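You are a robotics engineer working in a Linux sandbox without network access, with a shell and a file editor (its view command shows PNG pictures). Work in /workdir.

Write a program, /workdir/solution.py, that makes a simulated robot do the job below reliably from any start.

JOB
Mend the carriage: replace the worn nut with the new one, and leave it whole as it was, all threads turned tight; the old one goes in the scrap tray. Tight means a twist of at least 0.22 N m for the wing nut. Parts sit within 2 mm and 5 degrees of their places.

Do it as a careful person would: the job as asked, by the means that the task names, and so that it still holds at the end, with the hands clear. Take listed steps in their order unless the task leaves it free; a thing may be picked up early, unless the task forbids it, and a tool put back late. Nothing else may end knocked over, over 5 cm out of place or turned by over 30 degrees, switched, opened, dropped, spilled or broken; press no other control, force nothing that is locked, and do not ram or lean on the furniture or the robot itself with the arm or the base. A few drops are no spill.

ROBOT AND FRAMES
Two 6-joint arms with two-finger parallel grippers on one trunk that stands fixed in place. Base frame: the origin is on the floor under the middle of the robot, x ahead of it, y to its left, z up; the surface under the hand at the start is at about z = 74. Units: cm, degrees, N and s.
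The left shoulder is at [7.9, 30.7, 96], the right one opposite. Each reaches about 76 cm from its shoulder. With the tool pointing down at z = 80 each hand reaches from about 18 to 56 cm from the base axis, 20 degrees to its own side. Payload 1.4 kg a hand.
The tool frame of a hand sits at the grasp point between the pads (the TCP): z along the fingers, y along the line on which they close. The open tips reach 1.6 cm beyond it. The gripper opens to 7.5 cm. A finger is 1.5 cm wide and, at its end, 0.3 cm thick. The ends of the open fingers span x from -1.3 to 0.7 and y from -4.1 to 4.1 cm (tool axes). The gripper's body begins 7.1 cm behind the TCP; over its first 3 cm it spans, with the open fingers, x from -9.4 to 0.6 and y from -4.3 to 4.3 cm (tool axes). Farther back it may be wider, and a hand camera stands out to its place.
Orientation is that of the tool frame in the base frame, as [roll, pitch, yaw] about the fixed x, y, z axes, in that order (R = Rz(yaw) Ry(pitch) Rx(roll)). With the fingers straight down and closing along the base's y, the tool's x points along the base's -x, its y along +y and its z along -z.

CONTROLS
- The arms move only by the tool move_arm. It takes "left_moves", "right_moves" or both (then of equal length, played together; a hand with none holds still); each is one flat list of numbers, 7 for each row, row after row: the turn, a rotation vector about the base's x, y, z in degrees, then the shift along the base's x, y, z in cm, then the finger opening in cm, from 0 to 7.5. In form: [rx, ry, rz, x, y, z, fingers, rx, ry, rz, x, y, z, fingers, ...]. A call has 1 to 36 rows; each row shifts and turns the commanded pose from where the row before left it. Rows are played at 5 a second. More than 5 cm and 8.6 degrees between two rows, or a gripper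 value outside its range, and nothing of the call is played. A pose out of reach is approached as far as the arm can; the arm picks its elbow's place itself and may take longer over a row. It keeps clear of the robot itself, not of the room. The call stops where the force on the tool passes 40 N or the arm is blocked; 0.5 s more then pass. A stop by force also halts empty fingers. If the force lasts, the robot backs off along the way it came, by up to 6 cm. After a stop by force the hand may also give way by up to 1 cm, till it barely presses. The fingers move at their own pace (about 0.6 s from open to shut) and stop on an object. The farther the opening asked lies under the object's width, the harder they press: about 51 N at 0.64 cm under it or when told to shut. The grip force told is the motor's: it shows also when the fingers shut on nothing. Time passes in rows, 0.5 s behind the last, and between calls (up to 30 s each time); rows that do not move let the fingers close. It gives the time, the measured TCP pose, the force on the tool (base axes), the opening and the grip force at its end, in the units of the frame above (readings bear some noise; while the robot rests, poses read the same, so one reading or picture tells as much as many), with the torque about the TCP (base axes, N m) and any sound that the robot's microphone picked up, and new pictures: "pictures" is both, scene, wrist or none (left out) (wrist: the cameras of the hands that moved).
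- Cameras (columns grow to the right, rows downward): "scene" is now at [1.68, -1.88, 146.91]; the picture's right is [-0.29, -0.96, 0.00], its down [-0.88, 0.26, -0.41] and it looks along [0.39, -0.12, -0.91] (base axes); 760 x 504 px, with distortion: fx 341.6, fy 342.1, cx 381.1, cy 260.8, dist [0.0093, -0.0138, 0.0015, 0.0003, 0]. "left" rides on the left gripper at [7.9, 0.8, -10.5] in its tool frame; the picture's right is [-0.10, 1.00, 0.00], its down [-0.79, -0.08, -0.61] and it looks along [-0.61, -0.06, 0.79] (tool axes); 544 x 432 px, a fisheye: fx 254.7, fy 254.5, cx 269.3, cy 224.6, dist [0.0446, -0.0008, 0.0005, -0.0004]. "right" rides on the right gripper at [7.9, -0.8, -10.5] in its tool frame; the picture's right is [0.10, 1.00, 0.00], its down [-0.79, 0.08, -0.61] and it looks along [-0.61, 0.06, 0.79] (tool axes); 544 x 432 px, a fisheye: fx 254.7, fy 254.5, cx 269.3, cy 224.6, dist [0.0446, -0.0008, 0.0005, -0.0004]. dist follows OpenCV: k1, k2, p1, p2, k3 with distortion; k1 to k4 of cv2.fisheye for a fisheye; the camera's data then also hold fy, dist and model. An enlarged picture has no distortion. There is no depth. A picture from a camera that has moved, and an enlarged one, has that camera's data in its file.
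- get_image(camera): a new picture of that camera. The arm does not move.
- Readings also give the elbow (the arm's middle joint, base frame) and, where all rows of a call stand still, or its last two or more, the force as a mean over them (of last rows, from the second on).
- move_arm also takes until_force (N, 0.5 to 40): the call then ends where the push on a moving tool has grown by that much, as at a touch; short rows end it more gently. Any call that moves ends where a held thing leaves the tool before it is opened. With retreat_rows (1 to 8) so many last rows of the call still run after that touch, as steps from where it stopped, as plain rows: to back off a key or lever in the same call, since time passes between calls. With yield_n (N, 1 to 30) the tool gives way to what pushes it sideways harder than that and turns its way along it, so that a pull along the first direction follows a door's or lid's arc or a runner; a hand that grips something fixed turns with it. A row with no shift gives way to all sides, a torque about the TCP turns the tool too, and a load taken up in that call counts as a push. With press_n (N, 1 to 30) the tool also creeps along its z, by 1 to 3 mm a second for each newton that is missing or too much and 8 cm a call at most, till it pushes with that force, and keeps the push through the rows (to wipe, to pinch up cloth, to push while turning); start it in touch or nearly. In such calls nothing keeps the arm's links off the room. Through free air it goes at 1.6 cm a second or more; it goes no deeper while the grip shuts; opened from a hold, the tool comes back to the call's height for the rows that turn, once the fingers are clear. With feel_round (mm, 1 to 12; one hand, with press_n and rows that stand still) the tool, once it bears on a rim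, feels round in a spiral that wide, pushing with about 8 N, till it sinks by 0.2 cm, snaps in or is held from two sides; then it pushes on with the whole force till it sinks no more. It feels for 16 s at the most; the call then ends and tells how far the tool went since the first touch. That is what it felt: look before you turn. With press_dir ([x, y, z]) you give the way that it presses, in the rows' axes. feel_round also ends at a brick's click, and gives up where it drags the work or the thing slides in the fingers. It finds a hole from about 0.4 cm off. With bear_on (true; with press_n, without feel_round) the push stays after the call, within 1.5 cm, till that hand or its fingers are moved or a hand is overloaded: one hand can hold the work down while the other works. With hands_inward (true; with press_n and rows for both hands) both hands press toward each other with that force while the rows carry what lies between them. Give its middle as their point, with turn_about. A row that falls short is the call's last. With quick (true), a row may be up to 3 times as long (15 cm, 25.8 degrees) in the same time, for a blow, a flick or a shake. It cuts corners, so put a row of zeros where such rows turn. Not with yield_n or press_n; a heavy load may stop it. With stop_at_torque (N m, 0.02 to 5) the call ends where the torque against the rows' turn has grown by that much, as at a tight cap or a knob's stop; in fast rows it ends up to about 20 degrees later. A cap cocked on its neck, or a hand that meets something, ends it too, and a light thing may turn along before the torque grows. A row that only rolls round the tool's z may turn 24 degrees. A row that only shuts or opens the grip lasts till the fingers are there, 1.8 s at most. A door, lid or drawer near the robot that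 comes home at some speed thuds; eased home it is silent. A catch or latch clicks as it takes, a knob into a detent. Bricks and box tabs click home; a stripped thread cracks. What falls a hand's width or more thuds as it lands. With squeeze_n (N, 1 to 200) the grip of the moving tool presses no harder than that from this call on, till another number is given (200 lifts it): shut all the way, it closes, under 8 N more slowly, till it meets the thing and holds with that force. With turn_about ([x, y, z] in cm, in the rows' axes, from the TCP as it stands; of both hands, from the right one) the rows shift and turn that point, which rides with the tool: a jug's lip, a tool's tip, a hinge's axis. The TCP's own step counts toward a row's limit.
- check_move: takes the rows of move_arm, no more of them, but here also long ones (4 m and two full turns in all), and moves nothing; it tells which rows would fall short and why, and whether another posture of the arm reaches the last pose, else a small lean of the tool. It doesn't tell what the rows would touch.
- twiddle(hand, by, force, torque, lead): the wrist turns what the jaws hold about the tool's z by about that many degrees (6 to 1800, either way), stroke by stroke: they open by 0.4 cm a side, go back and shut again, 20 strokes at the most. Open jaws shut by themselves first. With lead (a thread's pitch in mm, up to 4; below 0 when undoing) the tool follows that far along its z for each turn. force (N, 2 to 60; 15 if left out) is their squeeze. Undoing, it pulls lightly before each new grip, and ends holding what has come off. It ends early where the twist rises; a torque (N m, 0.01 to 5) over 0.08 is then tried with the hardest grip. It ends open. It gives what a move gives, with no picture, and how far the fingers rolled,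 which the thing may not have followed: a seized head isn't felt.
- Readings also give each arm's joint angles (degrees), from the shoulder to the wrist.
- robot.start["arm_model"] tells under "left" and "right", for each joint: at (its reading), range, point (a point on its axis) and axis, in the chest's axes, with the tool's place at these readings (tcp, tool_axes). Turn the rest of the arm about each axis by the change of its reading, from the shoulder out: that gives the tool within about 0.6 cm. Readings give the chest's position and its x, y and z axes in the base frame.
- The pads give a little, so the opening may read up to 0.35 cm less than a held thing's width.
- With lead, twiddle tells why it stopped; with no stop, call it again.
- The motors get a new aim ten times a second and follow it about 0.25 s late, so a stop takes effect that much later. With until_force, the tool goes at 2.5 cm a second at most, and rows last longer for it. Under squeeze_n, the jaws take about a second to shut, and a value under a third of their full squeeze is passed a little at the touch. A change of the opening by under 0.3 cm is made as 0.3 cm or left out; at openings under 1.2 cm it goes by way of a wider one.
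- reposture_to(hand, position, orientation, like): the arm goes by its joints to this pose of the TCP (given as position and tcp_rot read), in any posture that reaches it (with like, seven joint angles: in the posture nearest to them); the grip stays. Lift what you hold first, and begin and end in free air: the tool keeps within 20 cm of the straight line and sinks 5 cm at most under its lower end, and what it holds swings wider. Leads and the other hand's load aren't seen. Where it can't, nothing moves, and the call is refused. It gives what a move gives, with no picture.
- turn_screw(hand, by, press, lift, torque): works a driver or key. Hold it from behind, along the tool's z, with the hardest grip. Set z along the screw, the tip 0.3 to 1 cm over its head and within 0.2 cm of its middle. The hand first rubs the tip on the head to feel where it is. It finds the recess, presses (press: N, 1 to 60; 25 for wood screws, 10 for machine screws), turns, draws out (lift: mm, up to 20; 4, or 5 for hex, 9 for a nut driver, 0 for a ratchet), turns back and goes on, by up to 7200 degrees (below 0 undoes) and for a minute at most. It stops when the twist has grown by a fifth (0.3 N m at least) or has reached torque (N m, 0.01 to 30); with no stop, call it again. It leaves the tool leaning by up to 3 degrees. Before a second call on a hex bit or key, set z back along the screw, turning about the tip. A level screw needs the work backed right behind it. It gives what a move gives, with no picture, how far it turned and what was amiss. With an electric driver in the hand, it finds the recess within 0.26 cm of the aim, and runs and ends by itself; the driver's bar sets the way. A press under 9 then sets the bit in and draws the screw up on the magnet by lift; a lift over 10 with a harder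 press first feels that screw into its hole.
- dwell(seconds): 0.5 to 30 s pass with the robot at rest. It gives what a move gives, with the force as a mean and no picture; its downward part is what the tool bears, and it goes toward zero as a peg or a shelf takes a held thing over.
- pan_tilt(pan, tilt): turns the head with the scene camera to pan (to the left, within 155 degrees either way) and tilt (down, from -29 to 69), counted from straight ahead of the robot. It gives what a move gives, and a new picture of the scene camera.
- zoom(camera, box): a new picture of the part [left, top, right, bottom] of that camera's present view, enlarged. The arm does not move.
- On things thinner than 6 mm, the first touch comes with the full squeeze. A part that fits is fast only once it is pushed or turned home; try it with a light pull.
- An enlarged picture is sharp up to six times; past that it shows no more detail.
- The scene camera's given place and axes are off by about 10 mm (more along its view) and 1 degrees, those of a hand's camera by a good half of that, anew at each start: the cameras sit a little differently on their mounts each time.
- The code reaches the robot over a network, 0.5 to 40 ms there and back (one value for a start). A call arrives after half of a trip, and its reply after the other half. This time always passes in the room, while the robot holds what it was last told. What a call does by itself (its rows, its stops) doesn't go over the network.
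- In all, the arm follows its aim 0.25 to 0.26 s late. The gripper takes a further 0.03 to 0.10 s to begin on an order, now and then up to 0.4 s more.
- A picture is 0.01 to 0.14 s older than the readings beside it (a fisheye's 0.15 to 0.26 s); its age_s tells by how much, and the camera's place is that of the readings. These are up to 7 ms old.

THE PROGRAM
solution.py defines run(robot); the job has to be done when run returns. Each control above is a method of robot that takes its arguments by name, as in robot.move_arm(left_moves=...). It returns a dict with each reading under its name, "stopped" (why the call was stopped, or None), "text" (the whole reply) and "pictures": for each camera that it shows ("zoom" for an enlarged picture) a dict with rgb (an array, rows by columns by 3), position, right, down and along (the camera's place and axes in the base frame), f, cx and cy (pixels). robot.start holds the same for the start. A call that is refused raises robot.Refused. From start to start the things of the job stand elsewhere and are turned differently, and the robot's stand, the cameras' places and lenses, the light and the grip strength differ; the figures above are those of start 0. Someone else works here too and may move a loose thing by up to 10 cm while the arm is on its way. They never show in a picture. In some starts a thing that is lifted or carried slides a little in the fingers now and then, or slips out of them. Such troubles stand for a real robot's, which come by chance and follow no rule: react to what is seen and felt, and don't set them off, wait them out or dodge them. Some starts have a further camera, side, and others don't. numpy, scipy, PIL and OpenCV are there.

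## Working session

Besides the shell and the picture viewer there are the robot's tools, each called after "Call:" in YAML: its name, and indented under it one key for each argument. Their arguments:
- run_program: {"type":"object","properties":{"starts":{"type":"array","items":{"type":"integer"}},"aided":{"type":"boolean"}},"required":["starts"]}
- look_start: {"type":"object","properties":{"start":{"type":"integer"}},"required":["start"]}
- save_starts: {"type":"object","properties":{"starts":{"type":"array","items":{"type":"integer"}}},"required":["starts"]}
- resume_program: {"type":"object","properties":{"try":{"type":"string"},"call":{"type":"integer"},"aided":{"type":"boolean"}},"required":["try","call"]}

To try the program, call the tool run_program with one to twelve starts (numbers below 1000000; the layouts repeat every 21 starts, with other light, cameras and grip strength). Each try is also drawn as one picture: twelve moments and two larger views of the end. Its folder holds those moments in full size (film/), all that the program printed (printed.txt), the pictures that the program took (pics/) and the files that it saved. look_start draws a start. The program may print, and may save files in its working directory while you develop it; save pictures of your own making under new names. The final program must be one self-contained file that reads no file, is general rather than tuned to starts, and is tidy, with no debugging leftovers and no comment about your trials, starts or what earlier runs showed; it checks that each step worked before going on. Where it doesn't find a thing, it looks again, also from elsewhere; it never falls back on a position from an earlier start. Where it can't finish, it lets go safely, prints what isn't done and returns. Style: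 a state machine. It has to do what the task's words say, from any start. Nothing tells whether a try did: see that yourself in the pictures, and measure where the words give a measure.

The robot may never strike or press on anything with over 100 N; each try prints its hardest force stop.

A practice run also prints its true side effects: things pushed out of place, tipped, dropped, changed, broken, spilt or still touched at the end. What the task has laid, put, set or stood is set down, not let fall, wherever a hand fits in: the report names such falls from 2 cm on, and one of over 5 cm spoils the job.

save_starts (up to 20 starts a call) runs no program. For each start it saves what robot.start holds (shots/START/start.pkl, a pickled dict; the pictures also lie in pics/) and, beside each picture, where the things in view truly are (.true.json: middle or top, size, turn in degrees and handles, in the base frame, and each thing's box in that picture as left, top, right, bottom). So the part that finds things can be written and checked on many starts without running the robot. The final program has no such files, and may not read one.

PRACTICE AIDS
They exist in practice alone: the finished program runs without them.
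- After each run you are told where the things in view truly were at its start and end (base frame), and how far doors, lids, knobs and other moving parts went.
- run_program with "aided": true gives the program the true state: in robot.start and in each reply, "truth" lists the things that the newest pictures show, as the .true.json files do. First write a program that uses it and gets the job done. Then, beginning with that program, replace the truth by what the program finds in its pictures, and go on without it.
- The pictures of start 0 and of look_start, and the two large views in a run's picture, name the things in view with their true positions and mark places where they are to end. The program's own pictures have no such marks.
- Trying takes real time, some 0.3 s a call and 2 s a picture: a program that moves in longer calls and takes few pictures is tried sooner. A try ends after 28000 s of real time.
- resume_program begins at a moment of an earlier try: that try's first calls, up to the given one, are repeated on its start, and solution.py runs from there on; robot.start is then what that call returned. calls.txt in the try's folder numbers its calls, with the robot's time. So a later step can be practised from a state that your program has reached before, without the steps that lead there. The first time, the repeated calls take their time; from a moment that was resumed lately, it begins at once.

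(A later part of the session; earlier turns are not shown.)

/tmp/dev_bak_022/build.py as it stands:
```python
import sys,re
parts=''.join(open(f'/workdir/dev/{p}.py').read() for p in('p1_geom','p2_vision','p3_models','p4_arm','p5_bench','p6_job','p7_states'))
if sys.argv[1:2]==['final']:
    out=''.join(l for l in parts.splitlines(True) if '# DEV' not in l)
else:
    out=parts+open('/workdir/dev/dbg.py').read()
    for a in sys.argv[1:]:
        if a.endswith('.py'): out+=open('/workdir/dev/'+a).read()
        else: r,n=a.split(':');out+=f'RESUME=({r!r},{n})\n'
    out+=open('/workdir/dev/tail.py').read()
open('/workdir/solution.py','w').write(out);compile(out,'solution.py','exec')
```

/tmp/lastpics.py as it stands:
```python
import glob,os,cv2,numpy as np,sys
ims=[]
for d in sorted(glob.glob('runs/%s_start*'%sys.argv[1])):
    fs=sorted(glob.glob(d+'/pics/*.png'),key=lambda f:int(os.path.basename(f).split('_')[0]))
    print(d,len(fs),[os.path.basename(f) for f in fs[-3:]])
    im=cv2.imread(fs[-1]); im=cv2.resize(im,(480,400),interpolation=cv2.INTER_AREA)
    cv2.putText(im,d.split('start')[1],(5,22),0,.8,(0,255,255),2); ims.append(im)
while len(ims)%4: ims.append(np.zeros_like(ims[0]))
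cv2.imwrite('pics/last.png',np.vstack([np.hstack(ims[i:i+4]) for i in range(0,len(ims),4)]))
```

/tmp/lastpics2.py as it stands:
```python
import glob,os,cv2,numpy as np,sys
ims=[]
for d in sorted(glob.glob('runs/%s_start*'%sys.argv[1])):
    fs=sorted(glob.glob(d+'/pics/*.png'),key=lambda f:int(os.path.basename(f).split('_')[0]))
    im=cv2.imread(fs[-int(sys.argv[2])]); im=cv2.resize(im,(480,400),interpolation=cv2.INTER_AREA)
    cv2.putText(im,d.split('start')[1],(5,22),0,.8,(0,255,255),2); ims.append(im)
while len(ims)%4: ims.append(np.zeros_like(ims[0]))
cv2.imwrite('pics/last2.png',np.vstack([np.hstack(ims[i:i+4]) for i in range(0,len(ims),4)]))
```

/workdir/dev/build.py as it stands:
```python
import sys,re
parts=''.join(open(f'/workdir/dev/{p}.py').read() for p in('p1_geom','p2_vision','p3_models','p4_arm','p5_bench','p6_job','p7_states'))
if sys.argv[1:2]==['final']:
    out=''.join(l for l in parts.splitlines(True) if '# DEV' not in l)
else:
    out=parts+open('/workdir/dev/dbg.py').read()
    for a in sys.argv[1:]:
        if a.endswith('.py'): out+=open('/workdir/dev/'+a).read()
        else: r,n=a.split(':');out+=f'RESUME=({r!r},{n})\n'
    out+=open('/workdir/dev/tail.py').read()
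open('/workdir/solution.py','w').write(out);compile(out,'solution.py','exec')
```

View /workdir/pics/last2.png

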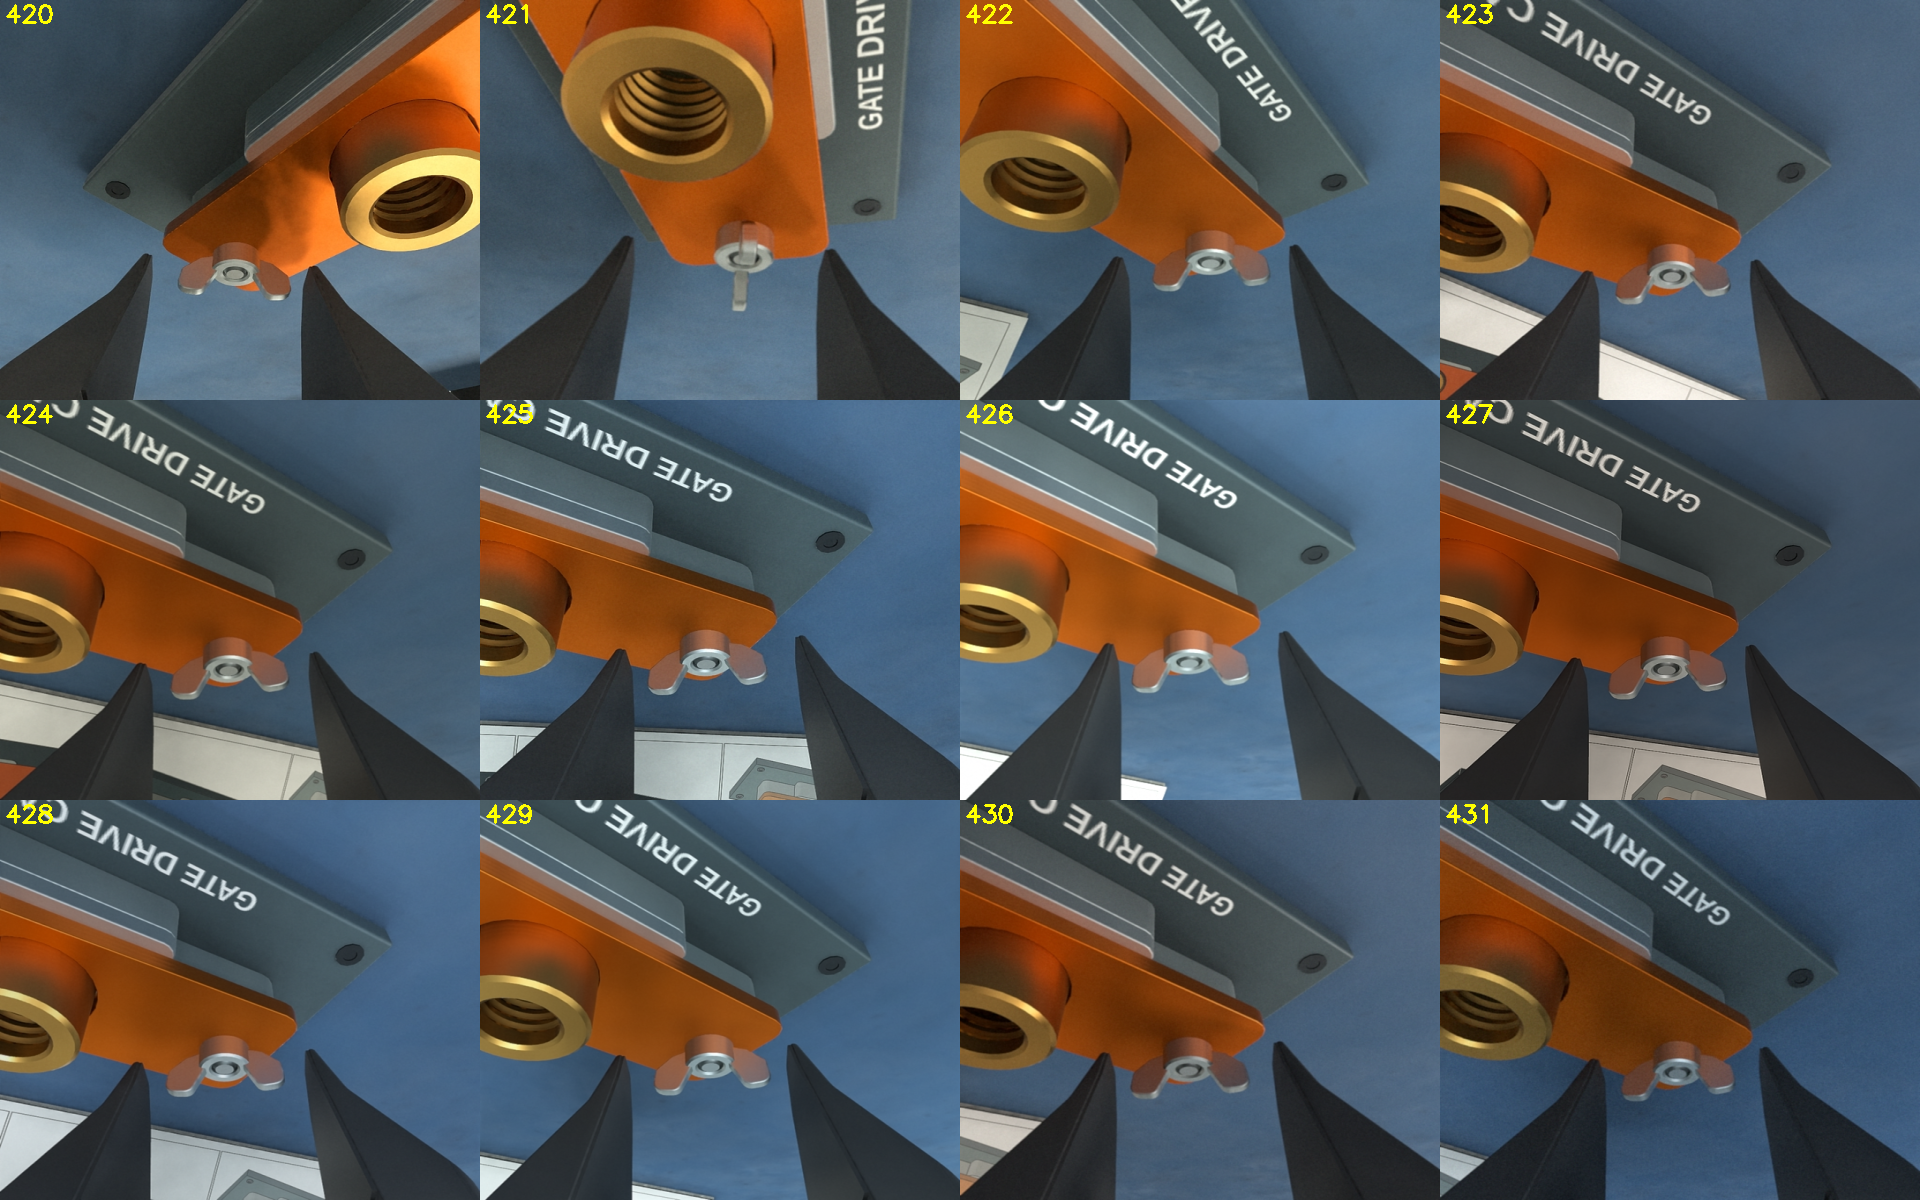

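Call:
run_program:
  starts: [432,433,434,435,436,437,438,439,440,441,442,456]

```text
start 432: the program ran to its end; ended at 1391 s after 977 calls; force stops 0; side effects: none; picture: runs/068_start432/film.png
truly, at the start (base frame, cm): new nut middle [28.2, 19.8, 76.0], turned 6.0 degrees; keeper plate middle [48.5, 12.0, 78.4], turned -90.0 degrees; wing nut middle [48.5, 18.4, 79.9], turned -90.0 degrees; wing nut middle [48.5, 5.6, 79.9], turned -90.0 degrees; worn nut middle [48.5, 12.0, 79.2], turned -90.0 degrees; scrap tray top [51.0, -24.0, 74.4], turned -93.0 degrees; scrap tray middle [51.0, -24.0, 75.4], turned -93.0 degrees; leaflet middle [71.7, 18.2, 87.3], turned -97.0 degrees
truly, at the end (base frame, cm): new nut middle [48.5, 12.0, 79.2], turned 89.0 degrees; keeper plate middle [48.5, 12.0, 78.4], turned -90.0 degrees; wing nut middle [48.5, 18.4, 79.9], turned -47.0 degrees; wing nut middle [48.5, 5.6, 79.9], turned -63.0 degrees; worn nut middle [52.0, -24.0, 76.4], turned -122.0 degrees; scrap tray top [51.0, -24.0, 74.4], turned -93.0 degrees; scrap tray middle [51.0, -24.0, 75.4], turned -93.0 degrees

start 433: the program ran to its end; ended at 1372 s after 936 calls; force stops 0; side effects: none; picture: runs/068_start433/film.png
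truly, at the start (base frame, cm): new nut middle [58.4, 35.0, 76.0], turned -6.0 degrees; keeper plate middle [48.5, 2.0, 78.4], turned -90.0 degrees; wing nut middle [48.5, 8.4, 79.9], turned -90.0 degrees; wing nut middle [48.5, -4.4, 79.9], turned -90.0 degrees; worn nut middle [48.5, 2.0, 79.2], turned -90.0 degrees; scrap tray top [51.0, -34.0, 74.4], turned -93.0 degrees; scrap tray middle [51.0, -34.0, 75.4], turned -93.0 degrees
truly, at the end (base frame, cm): new nut middle [48.5, 2.0, 79.2], turned -90.0 degrees; keeper plate middle [48.5, 2.0, 78.4], turned -90.0 degrees; wing nut middle [48.5, 8.4, 79.9], turned -48.0 degrees; wing nut middle [48.5, -4.4, 79.9], turned 165.0 degrees; worn nut middle [51.6, -34.3, 76.4], turned -135.0 degrees; scrap tray top [51.0, -34.0, 74.4], turned -93.0 degrees; scrap tray middle [51.0, -34.0, 75.4], turned -93.0 degrees

start 434: the program ran to its end; ended at 1366 s after 967 calls; force stops 0; side effects: none; picture: runs/068_start434/film.png
truly, at the start (base frame, cm): new nut middle [47.1, 25.3, 76.0], turned -157.0 degrees; keeper plate middle [48.5, 2.0, 78.4], turned -90.0 degrees; wing nut middle [48.5, 8.4, 79.9], turned -90.0 degrees; wing nut middle [48.5, -4.4, 79.9], turned -90.0 degrees; worn nut middle [48.5, 2.0, 79.2], turned -90.0 degrees; scrap tray top [51.0, -34.0, 74.4], turned -93.0 degrees; scrap tray middle [51.0, -34.0, 75.4], turned -93.0 degrees
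truly, at the end (base frame, cm): new nut middle [48.5, 2.0, 79.2], turned -90.0 degrees; keeper plate middle [48.5, 2.1, 78.4], turned -90.0 degrees; wing nut middle [48.5, 8.4, 79.9], turned -50.0 degrees; wing nut middle [48.5, -4.4, 79.9], turned 158.0 degrees; worn nut middle [51.9, -34.1, 76.4], turned -135.0 degrees; scrap tray top [51.0, -34.0, 74.4], turned -93.0 degrees; scrap tray middle [51.0, -34.0, 75.4], turned -93.0 degrees
scrap_worn_nut: the right arm was stopped: stopped in row 5 (right hand): the held thing left the tool; the commanded pose is now the measured one
recover: the worn nut slipped out of the fingers

start 435: the program ran to its end; ended at 1692 s after 1147 calls; force stops 0; side effects: none; picture: runs/068_start435/film.png
truly, at the start (base frame, cm): new nut middle [39.9, 21.7, 76.0], turned 148.0 degrees; keeper plate middle [53.5, 7.0, 78.4], turned -90.0 degrees; wing nut middle [53.5, 13.4, 79.9], turned -90.0 degrees; wing nut middle [53.5, 0.6, 79.9], turned -90.0 degrees; worn nut middle [53.5, 7.0, 79.2], turned -90.0 degrees; scrap tray top [56.0, -29.0, 74.4], turned -93.0 degrees; scrap tray middle [56.0, -29.0, 75.4], turned -93.0 degrees
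truly, at the end (base frame, cm): new nut middle [53.5, 7.0, 79.2], turned 90.0 degrees; keeper plate middle [53.4, 7.0, 78.4], turned -90.0 degrees; wing nut middle [53.5, 13.4, 79.9], turned -48.0 degrees; wing nut middle [53.5, 0.6, 79.9], turned 7.0 degrees; worn nut middle [56.7, -29.1, 76.4], turned -133.0 degrees; scrap tray top [56.0, -29.0, 74.4], turned -93.0 degrees; scrap tray middle [56.0, -29.0, 75.4], turned -93.0 degrees

start 436: the program ran to its end; ended at 1366 s after 976 calls; force stops 0; side effects: none; picture: runs/068_start436/film.png
truly, at the start (base frame, cm): new nut middle [41.7, 32.1, 76.0], turned -178.0 degrees; keeper plate middle [48.5, 12.0, 78.4], turned -90.0 degrees; wing nut middle [48.5, 18.4, 79.9], turned -90.0 degrees; wing nut middle [48.5, 5.6, 79.9], turned -90.0 degrees; worn nut middle [48.5, 12.0, 79.2], turned -90.0 degrees; scrap tray top [51.0, -24.0, 74.4], turned -93.0 degrees; scrap tray middle [51.0, -24.0, 75.4], turned -93.0 degrees
truly, at the end (base frame, cm): new nut middle [48.5, 12.1, 79.2], turned 90.0 degrees; keeper plate middle [48.5, 12.1, 78.4], turned -90.0 degrees; wing nut middle [48.5, 18.4, 79.9], turned -44.0 degrees; wing nut middle [48.5, 5.6, 79.9], turned -66.0 degrees; worn nut middle [52.3, -23.9, 76.4], turned -114.0 degrees; scrap tray top [51.0, -24.0, 74.4], turned -93.0 degrees; scrap tray middle [51.0, -24.0, 75.4], turned -93.0 degrees

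start 437: the program ran to its end; ended at 1611 s after 1152 calls; force stops 0; side effects: none; picture: runs/068_start437/film.png
truly, at the start (base frame, cm): new nut middle [53.1, 32.8, 76.0], turned 135.0 degrees; keeper plate middle [53.5, 12.0, 78.4], turned -90.0 degrees; wing nut middle [53.5, 18.4, 79.9], turned -90.0 degrees; wing nut middle [53.5, 5.6, 79.9], turned -90.0 degrees; worn nut middle [53.5, 12.0, 79.2], turned -90.0 degrees; scrap tray top [56.0, -24.0, 74.4], turned -93.0 degrees; scrap tray middle [56.0, -24.0, 75.4], turned -93.0 degrees; leaflet middle [74.1, 12.6, 87.3], turned -78.0 degrees
truly, at the end (base frame, cm): new nut middle [53.5, 12.1, 79.2], turned 89.0 degrees; keeper plate middle [53.4, 12.1, 78.4], turned -90.0 degrees; wing nut middle [53.5, 18.4, 79.9], turned -50.0 degrees; wing nut middle [53.5, 5.6, 79.9], turned -64.0 degrees; worn nut middle [56.4, -24.1, 76.4], turned -134.0 degrees; scrap tray top [56.0, -24.0, 74.4], turned -93.0 degrees; scrap tray middle [56.0, -24.0, 75.4], turned -93.0 degrees

start 438: the program ran to its end; ended at 1428 s after 1015 calls; force stops 0; side effects: none; picture: runs/068_start438/film.png
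truly, at the start (base frame, cm): new nut middle [60.4, 13.3, 76.0], turned 80.0 degrees; keeper plate middle [48.5, 12.0, 78.4], turned -90.0 degrees; wing nut middle [48.5, 18.4, 79.9], turned -90.0 degrees; wing nut middle [48.5, 5.6, 79.9], turned -90.0 degrees; worn nut middle [48.5, 12.0, 79.2], turned -90.0 degrees; scrap tray top [51.0, -24.0, 74.4], turned -93.0 degrees; scrap tray middle [51.0, -24.0, 75.4], turned -93.0 degrees
truly, at the end (base frame, cm): new nut middle [48.5, 12.0, 79.2], turned 90.0 degrees; keeper plate middle [48.5, 12.0, 78.4], turned -90.0 degrees; wing nut middle [48.5, 18.4, 79.9], turned -49.0 degrees; wing nut middle [48.5, 5.6, 79.9], turned -65.0 degrees; worn nut middle [52.1, -24.1, 76.4], turned -132.0 degrees; scrap tray top [51.0, -24.0, 74.4], turned -93.0 degrees; scrap tray middle [51.0, -24.0, 75.4], turned -93.0 degrees
seat_new_nut: the new nut did not come up with the hand

start 439: the program ran to its end; ended at 1353 s after 907 calls; force stops 0; side effects: none; picture: runs/068_start439/film.png
truly, at the start (base frame, cm): new nut middle [61.3, 17.4, 76.0], turned 74.0 degrees; keeper plate middle [48.5, -3.0, 78.4], turned -90.0 degrees; wing nut middle [48.5, 3.4, 79.9], turned -90.0 degrees; wing nut middle [48.5, -9.4, 79.9], turned -90.0 degrees; worn nut middle [48.5, -3.0, 79.2], turned -90.0 degrees; scrap tray top [51.0, -39.0, 74.4], turned -93.0 degrees; scrap tray middle [51.0, -39.0, 75.4], turned -93.0 degrees
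truly, at the end (base frame, cm): new nut middle [48.5, -3.1, 79.2], turned 89.0 degrees; keeper plate middle [48.6, -3.0, 78.4], turned -90.0 degrees; wing nut middle [48.5, 3.4, 79.9], turned -50.0 degrees; wing nut middle [48.5, -9.4, 79.9], turned 159.0 degrees; worn nut middle [51.6, -39.2, 76.4], turned -117.0 degrees; scrap tray top [51.0, -39.0, 74.4], turned -93.0 degrees; scrap tray middle [51.0, -39.0, 75.4], turned -93.0 degrees

start 440: the program ran to its end; ended at 1378 s after 945 calls; force stops 0; side effects: none; picture: runs/068_start440/film.png
truly, at the start (base frame, cm): new nut middle [43.0, 28.6, 76.0], turned -119.0 degrees; keeper plate middle [48.5, 2.0, 78.4], turned -90.0 degrees; wing nut middle [48.5, 8.4, 79.9], turned -90.0 degrees; wing nut middle [48.5, -4.4, 79.9], turned -90.0 degrees; worn nut middle [48.5, 2.0, 79.2], turned -90.0 degrees; scrap tray top [51.0, -34.0, 74.4], turned -93.0 degrees; scrap tray middle [51.0, -34.0, 75.4], turned -93.0 degrees
truly, at the end (base frame, cm): new nut middle [48.5, 2.0, 79.2], turned -90.0 degrees; keeper plate middle [48.6, 2.0, 78.4], turned -90.0 degrees; wing nut middle [48.5, 8.4, 79.9], turned -52.0 degrees; wing nut middle [48.5, -4.4, 79.9], turned 161.0 degrees; worn nut middle [52.4, -34.2, 76.4], turned -124.0 degrees; scrap tray top [51.0, -34.0, 74.4], turned -93.0 degrees; scrap tray middle [51.0, -34.0, 75.4], turned -93.0 degrees

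start 441: the program ran to its end; ended at 1381 s after 981 calls; force stops 0; side effects: none; picture: runs/068_start441/film.png
truly, at the start (base frame, cm): new nut middle [62.6, -0.1, 76.0], turned -75.0 degrees; keeper plate middle [48.5, -8.0, 78.4], turned -90.0 degrees; wing nut middle [48.5, -1.6, 79.9], turned -90.0 degrees; wing nut middle [48.5, -14.4, 79.9], turned -90.0 degrees; worn nut middle [48.5, -8.0, 79.2], turned -90.0 degrees; scrap tray top [51.0, -44.0, 74.4], turned -93.0 degrees; scrap tray middle [51.0, -44.0, 75.4], turned -93.0 degrees
truly, at the end (base frame, cm): new nut middle [48.5, -7.9, 79.2], turned -90.0 degrees; keeper plate middle [48.6, -8.0, 78.4], turned -90.0 degrees; wing nut middle [48.5, -1.6, 79.9], turned -177.0 degrees; wing nut middle [48.5, -14.4, 79.9], turned 160.0 degrees; worn nut middle [51.3, -44.3, 76.4], turned -135.0 degrees; scrap tray top [51.0, -44.0, 74.4], turned -93.0 degrees; scrap tray middle [51.0, -44.0, 75.4], turned -93.0 degrees

start 442: the program ran to its end; ended at 1450 s after 1070 calls; force stops 0; side effects: none; picture: runs/068_start442/film.png
truly, at the start (base frame, cm): new nut middle [50.1, 30.9, 76.0], turned -16.0 degrees; keeper plate middle [48.5, -8.0, 78.4], turned -90.0 degrees; wing nut middle [48.5, -1.6, 79.9], turned -90.0 degrees; wing nut middle [48.5, -14.4, 79.9], turned -90.0 degrees; worn nut middle [48.5, -8.0, 79.2], turned -90.0 degrees; scrap tray top [51.0, -44.0, 74.4], turned -93.0 degrees; scrap tray middle [51.0, -44.0, 75.4], turned -93.0 degrees; leaflet middle [72.0, -8.3, 87.3], turned -110.0 degrees
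truly, at the end (base frame, cm): new nut middle [48.5, -8.1, 79.2], turned -91.0 degrees; keeper plate middle [48.5, -8.0, 78.4], turned -90.0 degrees; wing nut middle [48.5, -1.6, 79.9], turned -178.0 degrees; wing nut middle [48.5, -14.4, 79.9], turned 157.0 degrees; worn nut middle [51.3, -44.1, 76.4], turned -139.0 degrees; scrap tray top [51.0, -44.0, 74.4], turned -93.0 degrees; scrap tray middle [51.0, -44.0, 75.4], turned -93.0 degrees

start 456: the program ran to its end; ended at 1748 s after 1161 calls; force stops 0; side effects: none; picture: runs/068_start456/film.png
truly, at the start (base frame, cm): new nut middle [39.9, 21.6, 76.0], turned 148.0 degrees; keeper plate middle [53.5, 7.0, 78.4], turned -90.0 degrees; wing nut middle [53.5, 13.4, 79.9], turned -90.0 degrees; wing nut middle [53.5, 0.6, 79.9], turned -90.0 degrees; worn nut middle [53.5, 7.0, 79.2], turned -90.0 degrees; scrap tray top [56.0, -29.0, 74.4], turned -93.0 degrees
truly, at the end (base frame, cm): new nut middle [53.5, 7.0, 79.2], turned 91.0 degrees; keeper plate middle [53.5, 7.0, 78.4], turned -89.0 degrees; wing nut middle [53.5, 13.4, 79.9], turned -44.0 degrees; wing nut middle [53.5, 0.6, 79.9], turned 7.0 degrees; worn nut middle [57.0, -29.0, 76.4], turned -122.0 degrees; scrap tray top [56.0, -29.0, 74.4], turned -93.0 degrees; scrap tray middle [56.0, -29.0, 75.4], turned -93.0 degrees
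```

```bash
cd /workdir; python3 /tmp/lastpics2.py 068 4; python3 /tmp/lastpics.py 068 >/dev/null; cat dev/x10.py; cmp solution.py dev/bak/067/solution.py && echo same
```

```text
def dextra(job):
    if not all(job.tight): return
    for wing in job.bench.wings:
        t=Turner(job,wing);t.approach();t.grip(-1,FULL_SQUEEZE);h=heading(wing.pose);y=t.yaw;by=t.by_tips
        tw=[]
        while t.yaw>t.low-(15 if not by else 0) and len(tw)<25 and np.mean(([0,0]+tw)[-2:])<.3:
            t.turn_to(t.yaw-2.5,1.);tw.append(t.arm.torque[2])
        turned=y-t.yaw
        t.arm.grip(2.4 if not by else 5.4);t.arm.follow(t.poses(y,7.6),t.lag);t.arm.grip(5.4);t.look();t.arm.lift(HOVER)
        print('RECHECK','tips' if by else 'hub',f'hand {turned:.0f} nut {wrap(h-heading(wing.pose),180):.1f}',' '.join(f'{x*100:.0f}' for x in tw))
    job.clear_hands()
same
```

View /workdir/pics/last2.png

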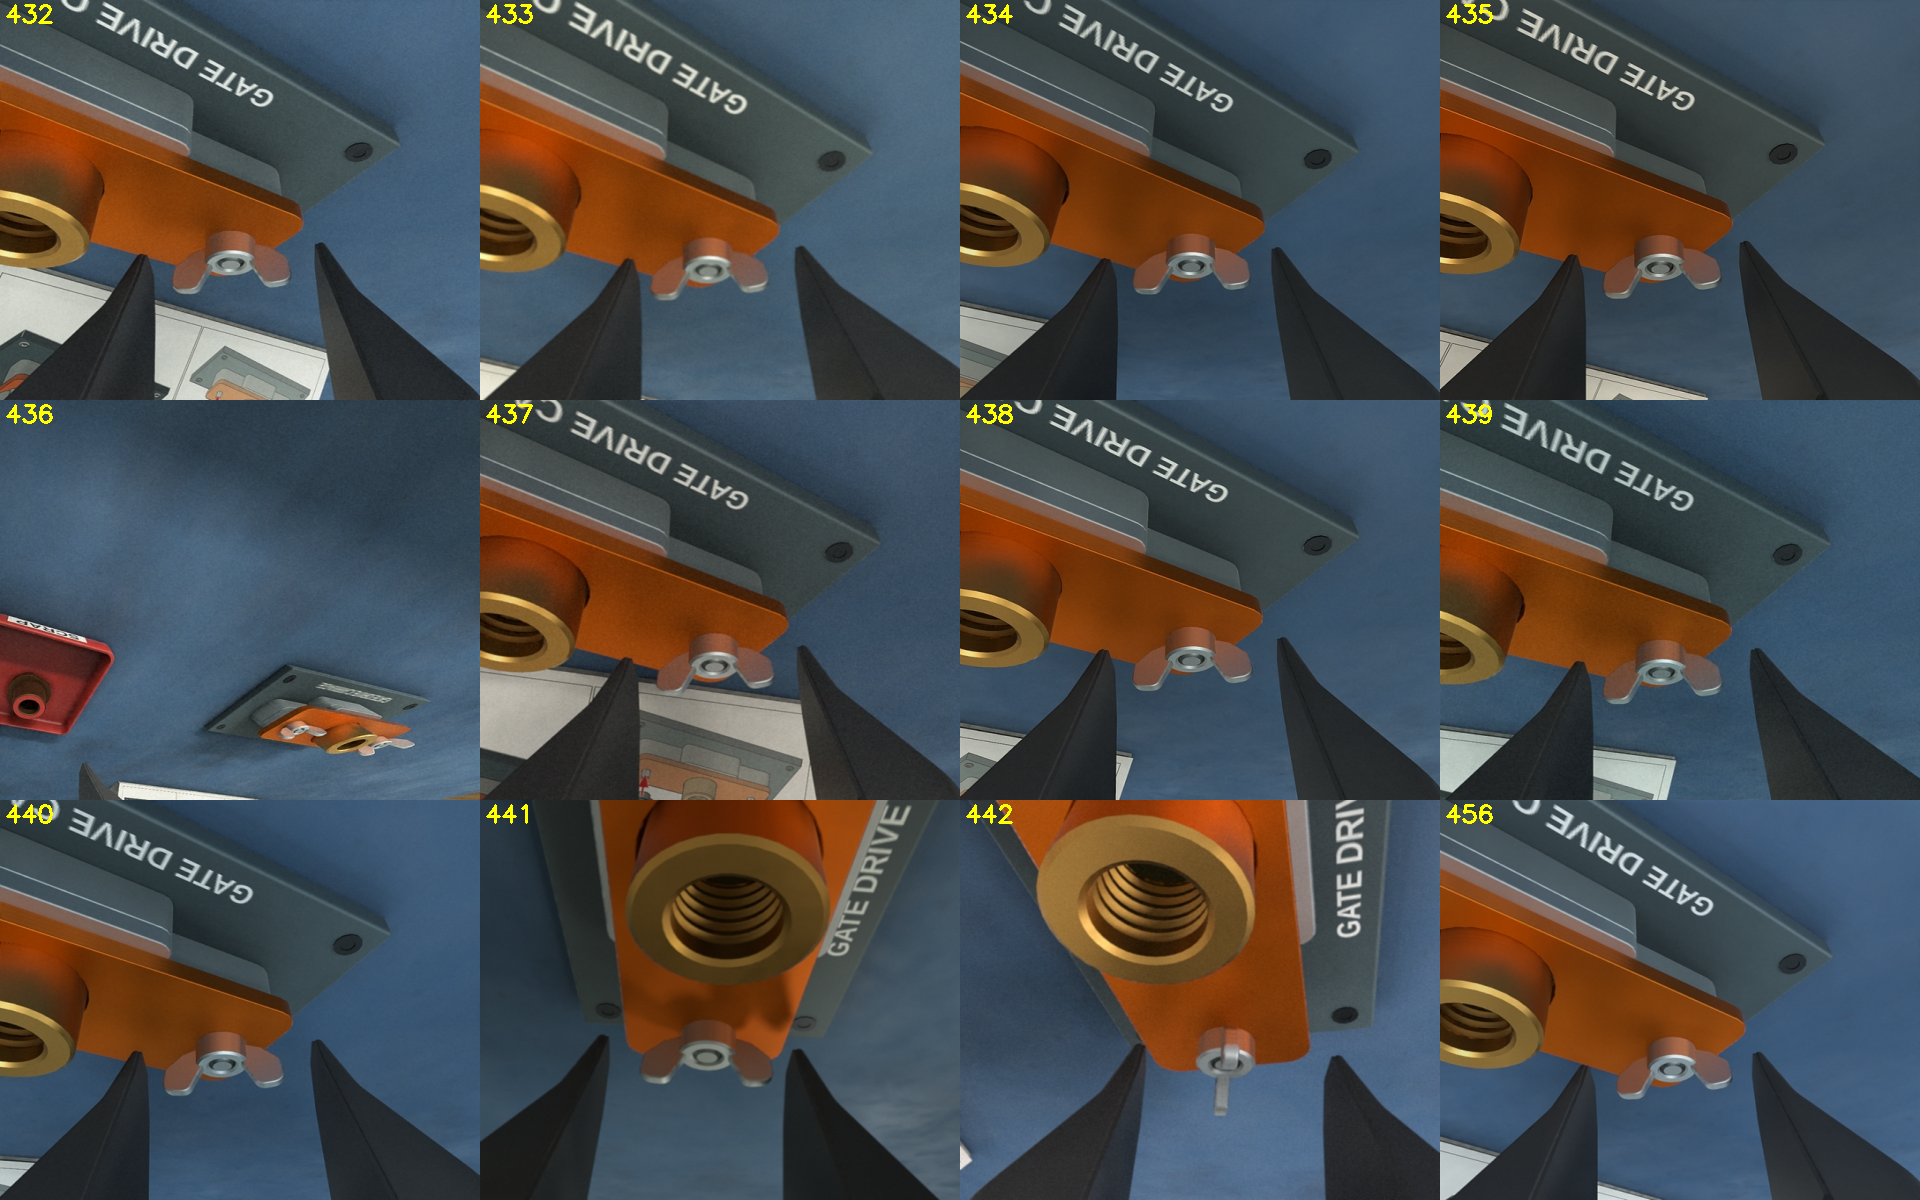

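View /workdir/runs/068_start434/film.png

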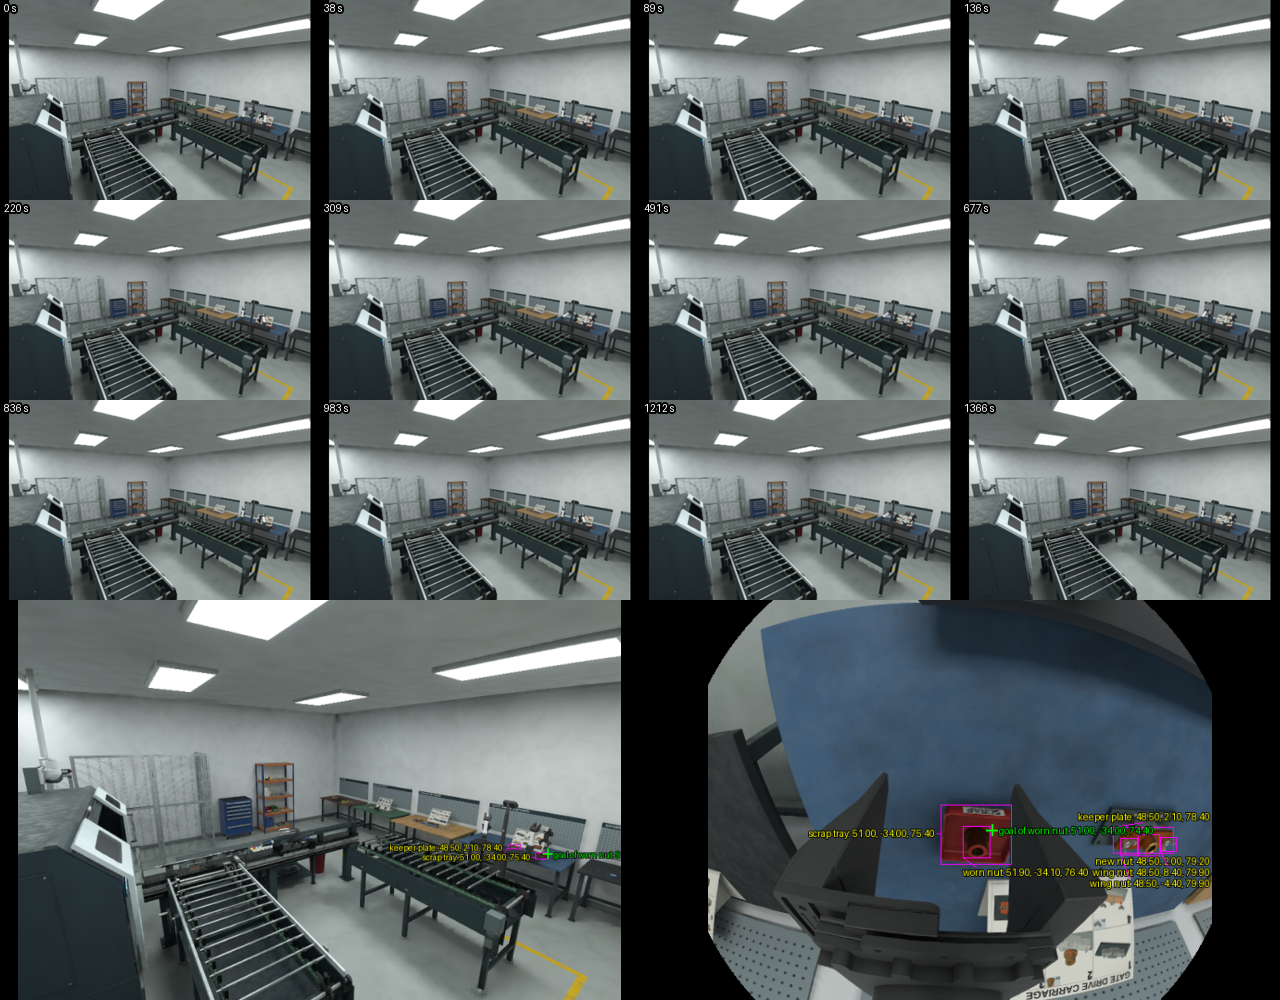

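```bash
cd /workdir/dev; python3 build.py x10.py
```

```text
(no output)
```

Call:
run_program:
  starts: [443,445,446,450,452,454,458,460,462,463,477,498]

```text
start 443: the program ran to its end; ended at 693 s after 434 calls; force stops 0; side effects: none; picture: runs/069_start443/film.png
truly, at the start (base frame, cm): new nut middle [63.4, 18.4, 76.0], turned -161.0 degrees; keeper plate middle [48.5, -3.0, 78.4], turned -90.0 degrees; wing nut middle [48.5, 3.4, 79.9], turned -90.0 degrees; wing nut middle [48.5, -9.4, 79.9], turned -90.0 degrees; worn nut middle [48.5, -3.0, 79.2], turned -90.0 degrees; scrap tray top [51.0, -39.0, 74.4], turned -93.0 degrees; scrap tray middle [51.0, -39.0, 75.4], turned -93.0 degrees
truly, at the end (base frame, cm): new nut middle [71.5, 13.3, 76.0], turned 179.0 degrees; keeper plate middle [36.5, 2.2, 74.4], turned -90.0 degrees; wing nut middle [49.0, 13.7, 75.1], turned -24.0 degrees; wing nut middle [37.7, -10.0, 75.1], turned -154.0 degrees; worn nut middle [51.3, -39.2, 76.4], turned -133.0 degrees; scrap tray top [51.0, -39.0, 74.4], turned -93.0 degrees; scrap tray middle [51.0, -39.0, 75.4], turned -93.0 degrees; leaflet middle [80.9, -10.2, 87.3], turned -76.0 degrees
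seat_new_nut: the new nut is not where it was
  at call 411
seat_new_nut: the new nut cannot be reached
  at call 424
seat_new_nut: the new nut cannot be reached
  at call 425
seat_new_nut: the new nut cannot be reached
  at call 426
seat_new_nut: the new nut cannot be reached
  at call 427
seat_new_nut: the new nut cannot be reached
  at call 428
seat_new_nut: the new nut cannot be reached
  at call 429
seat_new_nut: the new nut cannot be reached
  at call 430
seat_new_nut: the new nut cannot be reached
  at call 431
seat_new_nut: the new nut cannot be reached
  at call 432
seat_new_nut: the new nut cannot be reached
  at call 433
seat_new_nut: the new nut cannot be reached
  at call 434
STOPPED

start 445: the program ran to its end; ended at 1396 s after 1004 calls; force stops 0; side effects: none; picture: runs/069_start445/film.png
truly, at the start (base frame, cm): new nut middle [34.4, 23.9, 76.0], turned -9.0 degrees; keeper plate middle [48.5, 12.0, 78.4], turned -90.0 degrees; wing nut middle [48.5, 18.4, 79.9], turned -90.0 degrees; wing nut middle [48.5, 5.6, 79.9], turned -90.0 degrees; worn nut middle [48.5, 12.0, 79.2], turned -90.0 degrees; scrap tray top [51.0, -24.0, 74.4], turned -93.0 degrees; scrap tray middle [51.0, -24.0, 75.4], turned -93.0 degrees
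truly, at the end (base frame, cm): new nut middle [48.5, 12.0, 79.2], turned -89.0 degrees; keeper plate middle [48.5, 12.0, 78.4], turned -90.0 degrees; wing nut middle [48.5, 18.4, 79.9], turned -48.0 degrees; wing nut middle [48.5, 5.6, 79.9], turned -61.0 degrees; worn nut middle [52.0, -24.0, 76.4], turned -126.0 degrees; scrap tray top [51.0, -24.0, 74.4], turned -93.0 degrees; scrap tray middle [51.0, -24.0, 75.4], turned -93.0 degrees; leaflet middle [70.8, 26.0, 87.3], turned -89.0 degrees
seat_new_nut: the new nut is not where it was
  at call 416
RECHECK tips hand 5 nut 1.3 23 45
RECHECK tips hand 5 nut 0.4 25 51

start 446: the program ran to its end; ended at 1423 s after 1018 calls; force stops 0; side effects: none; picture: runs/069_start446/film.png
truly, at the start (base frame, cm): new nut middle [51.8, 33.1, 76.0], turned -32.0 degrees; keeper plate middle [48.5, 2.0, 78.4], turned -90.0 degrees; wing nut middle [48.5, 8.4, 79.9], turned -90.0 degrees; wing nut middle [48.5, -4.4, 79.9], turned -90.0 degrees; worn nut middle [48.5, 2.0, 79.2], turned -90.0 degrees; scrap tray top [51.0, -34.0, 74.4], turned -93.0 degrees; scrap tray middle [51.0, -34.0, 75.4], turned -93.0 degrees
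truly, at the end (base frame, cm): new nut middle [48.5, 2.0, 79.2], turned -90.0 degrees; keeper plate middle [48.4, 2.0, 78.4], turned -90.0 degrees; wing nut middle [48.5, 8.4, 79.9], turned -48.0 degrees; wing nut middle [48.5, -4.4, 79.9], turned 159.0 degrees; worn nut middle [51.5, -34.1, 76.4], turned -137.0 degrees; scrap tray top [51.0, -34.0, 74.4], turned -93.0 degrees; scrap tray middle [51.0, -34.0, 75.4], turned -93.0 degrees
RECHECK tips hand 5 nut 0.7 54 50
RECHECK tips hand 5 nut 0.8 17 49

start 450: the program ran to its end; ended at 1413 s after 992 calls; force stops 0; side effects: none; picture: runs/069_start450/film.png
truly, at the start (base frame, cm): new nut middle [40.8, 19.6, 76.0], turned 40.0 degrees; keeper plate middle [53.5, 17.0, 78.4], turned -90.0 degrees; wing nut middle [53.5, 23.4, 79.9], turned -90.0 degrees; worn nut middle [53.5, 17.0, 79.2], turned -90.0 degrees; scrap tray top [56.0, -19.0, 74.4], turned -93.0 degrees; scrap tray middle [56.0, -19.0, 75.4], turned -93.0 degrees
truly, at the end (base frame, cm): new nut middle [53.5, 17.1, 79.2], turned 90.0 degrees; keeper plate middle [53.4, 17.1, 78.4], turned -90.0 degrees; wing nut middle [53.5, 23.4, 79.9], turned -42.0 degrees; wing nut middle [53.5, 10.6, 79.9], turned -67.0 degrees; worn nut middle [56.4, -19.1, 76.4], turned -143.0 degrees; scrap tray top [56.0, -19.0, 74.4], turned -93.0 degrees; scrap tray middle [56.0, -19.0, 75.4], turned -93.0 degrees
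RECHECK tips hand 5 nut 0.5 24 49
RECHECK tips hand 5 nut 0.2 30 49

start 452: the program ran to its end; ended at 1646 s after 1189 calls; force stops 0; side effects: none; picture: runs/069_start452/film.png
truly, at the start (base frame, cm): new nut middle [34.2, 20.6, 76.0], turned 153.0 degrees; keeper plate middle [53.5, 17.0, 78.4], turned -90.0 degrees; wing nut middle [53.5, 23.4, 79.9], turned -90.0 degrees; wing nut middle [53.5, 10.6, 79.9], turned -90.0 degrees; worn nut middle [53.5, 17.0, 79.2], turned -90.0 degrees; scrap tray top [56.0, -19.0, 74.4], turned -93.0 degrees; scrap tray middle [56.0, -19.0, 75.4], turned -93.0 degrees
truly, at the end (base frame, cm): new nut middle [53.5, 17.0, 79.2], turned 89.0 degrees; keeper plate middle [53.4, 17.1, 78.4], turned -90.0 degrees; wing nut middle [53.5, 23.4, 79.9], turned -43.0 degrees; wing nut middle [53.5, 10.6, 79.9], turned -57.0 degrees; worn nut middle [56.5, -19.0, 76.4], turned -153.0 degrees; scrap tray top [56.0, -19.0, 74.4], turned -93.0 degrees; scrap tray middle [56.0, -19.0, 75.4], turned -93.0 degrees
RECHECK hub hand 25 nut 1.1 20 19 16 17 20 14 21 27 30 34
RECHECK tips hand 5 nut 0.8 25 49

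start 454: the program ran to its end; ended at 1476 s after 1037 calls; force stops 0; side effects: none; picture: runs/069_start454/film.png
truly, at the start (base frame, cm): new nut middle [58.5, 35.0, 76.0], turned -6.0 degrees; keeper plate middle [48.5, 2.0, 78.4], turned -90.0 degrees; wing nut middle [48.5, 8.4, 79.9], turned -90.0 degrees; wing nut middle [48.5, -4.4, 79.9], turned -90.0 degrees; worn nut middle [48.5, 2.0, 79.2], turned -90.0 degrees; scrap tray top [51.0, -34.0, 74.4], turned -93.0 degrees; scrap tray middle [51.0, -34.0, 75.4], turned -93.0 degrees
truly, at the end (base frame, cm): new nut middle [48.5, 2.0, 79.2], turned -90.0 degrees; keeper plate middle [48.5, 2.0, 78.4], turned -90.0 degrees; wing nut middle [48.5, 8.4, 79.9], turned -48.0 degrees; wing nut middle [48.5, -4.4, 79.9], turned 163.0 degrees; worn nut middle [51.5, -34.2, 76.4], turned -130.0 degrees; scrap tray top [51.0, -34.0, 74.4], turned -93.0 degrees; scrap tray middle [51.0, -34.0, 75.4], turned -93.0 degrees
put_on_plate: the left arm was stopped: stopped in row 7 (left hand): the held thing left the tool; the commanded pose is now the measured one
  at call 472
recover: the keeper plate slipped out of the fingers
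RECHECK tips hand 5 nut 1.1 28 58
RECHECK tips hand 5 nut 1.3 31 69

start 458: the program ran to its end; ended at 1726 s after 1310 calls; force stops 0; side effects: none; picture: runs/069_start458/film.png
truly, at the start (base frame, cm): new nut middle [53.1, 32.8, 76.0], turned 135.0 degrees; keeper plate middle [53.5, 12.0, 78.4], turned -90.0 degrees; wing nut middle [53.5, 5.6, 79.9], turned -90.0 degrees; worn nut middle [53.5, 12.0, 79.2], turned -90.0 degrees; scrap tray top [56.0, -24.0, 74.4], turned -93.0 degrees; scrap tray middle [56.0, -24.0, 75.4], turned -93.0 degrees
truly, at the end (base frame, cm): new nut middle [53.5, 12.0, 79.2], turned 90.0 degrees; keeper plate middle [53.5, 12.0, 78.4], turned -90.0 degrees; wing nut middle [53.5, 18.4, 79.9], turned -52.0 degrees; wing nut middle [53.5, 5.6, 79.9], turned -68.0 degrees; worn nut middle [56.7, -24.0, 76.4], turned -129.0 degrees; scrap tray top [56.0, -24.0, 74.4], turned -93.0 degrees; scrap tray middle [56.0, -24.0, 75.4], turned -93.0 degrees
RECHECK tips hand 5 nut 1.1 51 60
RECHECK tips hand 5 nut 0.6 28 51

start 460: the program ran to its end; ended at 1445 s after 954 calls; force stops 0; side effects: none; picture: runs/069_start460/film.png
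truly, at the start (base frame, cm): new nut middle [61.3, 17.4, 76.0], turned 74.0 degrees; keeper plate middle [48.5, -3.0, 78.4], turned -90.0 degrees; wing nut middle [48.5, 3.4, 79.9], turned -90.0 degrees; wing nut middle [48.5, -9.4, 79.9], turned -90.0 degrees; worn nut middle [48.5, -3.0, 79.2], turned -90.0 degrees; scrap tray top [51.0, -39.0, 74.4], turned -93.0 degrees; scrap tray middle [51.0, -39.0, 75.4], turned -93.0 degrees
truly, at the end (base frame, cm): new nut middle [48.5, -3.1, 79.2], turned 89.0 degrees; keeper plate middle [48.6, -3.0, 78.4], turned -90.0 degrees; wing nut middle [48.5, 3.4, 79.9], turned -53.0 degrees; wing nut middle [48.5, -9.4, 79.9], turned 157.0 degrees; worn nut middle [51.4, -39.2, 76.4], turned -127.0 degrees; scrap tray top [51.0, -39.0, 74.4], turned -93.0 degrees; scrap tray middle [51.0, -39.0, 75.4], turned -93.0 degrees
RECHECK tips hand 5 nut 1.0 40 57
RECHECK tips hand 5 nut 1.3 27 58

start 462: the program ran to its end; ended at 1386 s after 975 calls; force stops 0; side effects: none; picture: runs/069_start462/film.png
truly, at the start (base frame, cm): new nut middle [62.6, -0.1, 76.0], turned -75.0 degrees; keeper plate middle [48.5, -8.0, 78.4], turned -90.0 degrees; wing nut middle [48.5, -1.6, 79.9], turned -90.0 degrees; wing nut middle [48.5, -14.4, 79.9], turned -90.0 degrees; worn nut middle [48.5, -8.0, 79.2], turned -90.0 degrees; scrap tray top [51.0, -44.0, 74.4], turned -93.0 degrees; scrap tray middle [51.0, -44.0, 75.4], turned -93.0 degrees
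truly, at the end (base frame, cm): new nut middle [48.5, -7.9, 79.2], turned -89.0 degrees; keeper plate middle [48.6, -7.9, 78.4], turned -90.0 degrees; wing nut middle [48.5, -1.6, 79.9], turned -176.0 degrees; wing nut middle [48.5, -14.4, 79.9], turned 163.0 degrees; worn nut middle [51.3, -44.2, 76.4], turned -140.0 degrees; scrap tray top [51.0, -44.0, 74.4], turned -93.0 degrees; scrap tray middle [51.0, -44.0, 75.4], turned -93.0 degrees
RECHECK tips hand 5 nut 0.5 27 49
RECHECK tips hand 5 nut 0.4 27 50

start 463: the program ran to its end; ended at 1556 s after 1178 calls; force stops 0; side effects: none; picture: runs/069_start463/film.png
truly, at the start (base frame, cm): new nut middle [50.1, 30.9, 76.0], turned -16.0 degrees; keeper plate middle [48.5, -8.0, 78.4], turned -90.0 degrees; wing nut middle [48.5, -1.6, 79.9], turned -90.0 degrees; wing nut middle [48.5, -14.4, 79.9], turned -90.0 degrees; worn nut middle [48.5, -8.0, 79.2], turned -90.0 degrees; scrap tray top [51.0, -44.0, 74.4], turned -93.0 degrees; scrap tray middle [51.0, -44.0, 75.4], turned -93.0 degrees; leaflet middle [72.0, -8.3, 87.3], turned -110.0 degrees
truly, at the end (base frame, cm): new nut middle [48.5, -8.1, 79.2], turned -90.0 degrees; keeper plate middle [48.5, -8.0, 78.4], turned -90.0 degrees; wing nut middle [48.5, -1.6, 79.9], turned -178.0 degrees; wing nut middle [48.5, -14.4, 79.9], turned 158.0 degrees; worn nut middle [51.3, -44.2, 76.4], turned -141.0 degrees; scrap tray top [51.0, -44.0, 74.4], turned -93.0 degrees; scrap tray middle [51.0, -44.0, 75.4], turned -93.0 degrees
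RECHECK tips hand 5 nut 0.5 48 44
RECHECK tips hand 5 nut 0.3 34 32

start 477: the program ran to its end; ended at 1719 s after 1164 calls; force stops 0; side effects: none; picture: runs/069_start477/film.png
truly, at the start (base frame, cm): new nut middle [39.9, 21.7, 76.0], turned 148.0 degrees; keeper plate middle [53.5, 7.0, 78.4], turned -90.0 degrees; wing nut middle [53.5, 13.4, 79.9], turned -90.0 degrees; wing nut middle [53.5, 0.6, 79.9], turned -90.0 degrees; worn nut middle [53.5, 7.0, 79.2], turned -90.0 degrees; scrap tray top [56.0, -29.0, 74.4], turned -93.0 degrees; scrap tray middle [56.0, -29.0, 75.4], turned -93.0 degrees
truly, at the end (base frame, cm): new nut middle [53.5, 7.0, 79.2], turned 90.0 degrees; keeper plate middle [53.5, 7.1, 78.4], turned -90.0 degrees; wing nut middle [53.5, 13.4, 79.9], turned -44.0 degrees; wing nut middle [53.5, 0.6, 79.9], turned 0.0 degrees; worn nut middle [56.9, -29.1, 76.4], turned -128.0 degrees; scrap tray top [56.0, -29.0, 74.4], turned -93.0 degrees; scrap tray middle [56.0, -29.0, 75.4], turned -93.0 degrees
RECHECK hub hand 22 nut 0.6 16 24 14 17 13 18 18 30 45
RECHECK tips hand 5 nut 1.3 29 37

start 498: the program ran to its end; ended at 1783 s after 1203 calls; force stops 0; side effects: none; picture: runs/069_start498/film.png
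truly, at the start (base frame, cm): new nut middle [39.9, 21.7, 76.0], turned 148.0 degrees; keeper plate middle [53.5, 7.0, 78.4], turned -90.0 degrees; wing nut middle [53.5, 13.4, 79.9], turned -90.0 degrees; wing nut middle [53.5, 0.6, 79.9], turned -90.0 degrees; worn nut middle [53.5, 7.0, 79.2], turned -90.0 degrees; scrap tray top [56.0, -29.0, 74.4], turned -93.0 degrees; scrap tray middle [56.0, -29.0, 75.4], turned -93.0 degrees
truly, at the end (base frame, cm): new nut middle [53.5, 7.0, 79.2], turned 90.0 degrees; keeper plate middle [53.5, 7.1, 78.4], turned -90.0 degrees; wing nut middle [53.5, 13.4, 79.9], turned -44.0 degrees; wing nut middle [53.5, 0.6, 79.9], turned 5.0 degrees; worn nut middle [56.9, -29.0, 76.4], turned -126.0 degrees; scrap tray top [56.0, -29.0, 74.4], turned -93.0 degrees; scrap tray middle [56.0, -29.0, 75.4], turned -93.0 degrees
seat_new_nut: the new nut is not where it was
  at call 528
RECHECK hub hand 20 nut 0.2 28 24 21 14 16 17 35 39
RECHECK tips hand 5 nut 1.5 36 61
```

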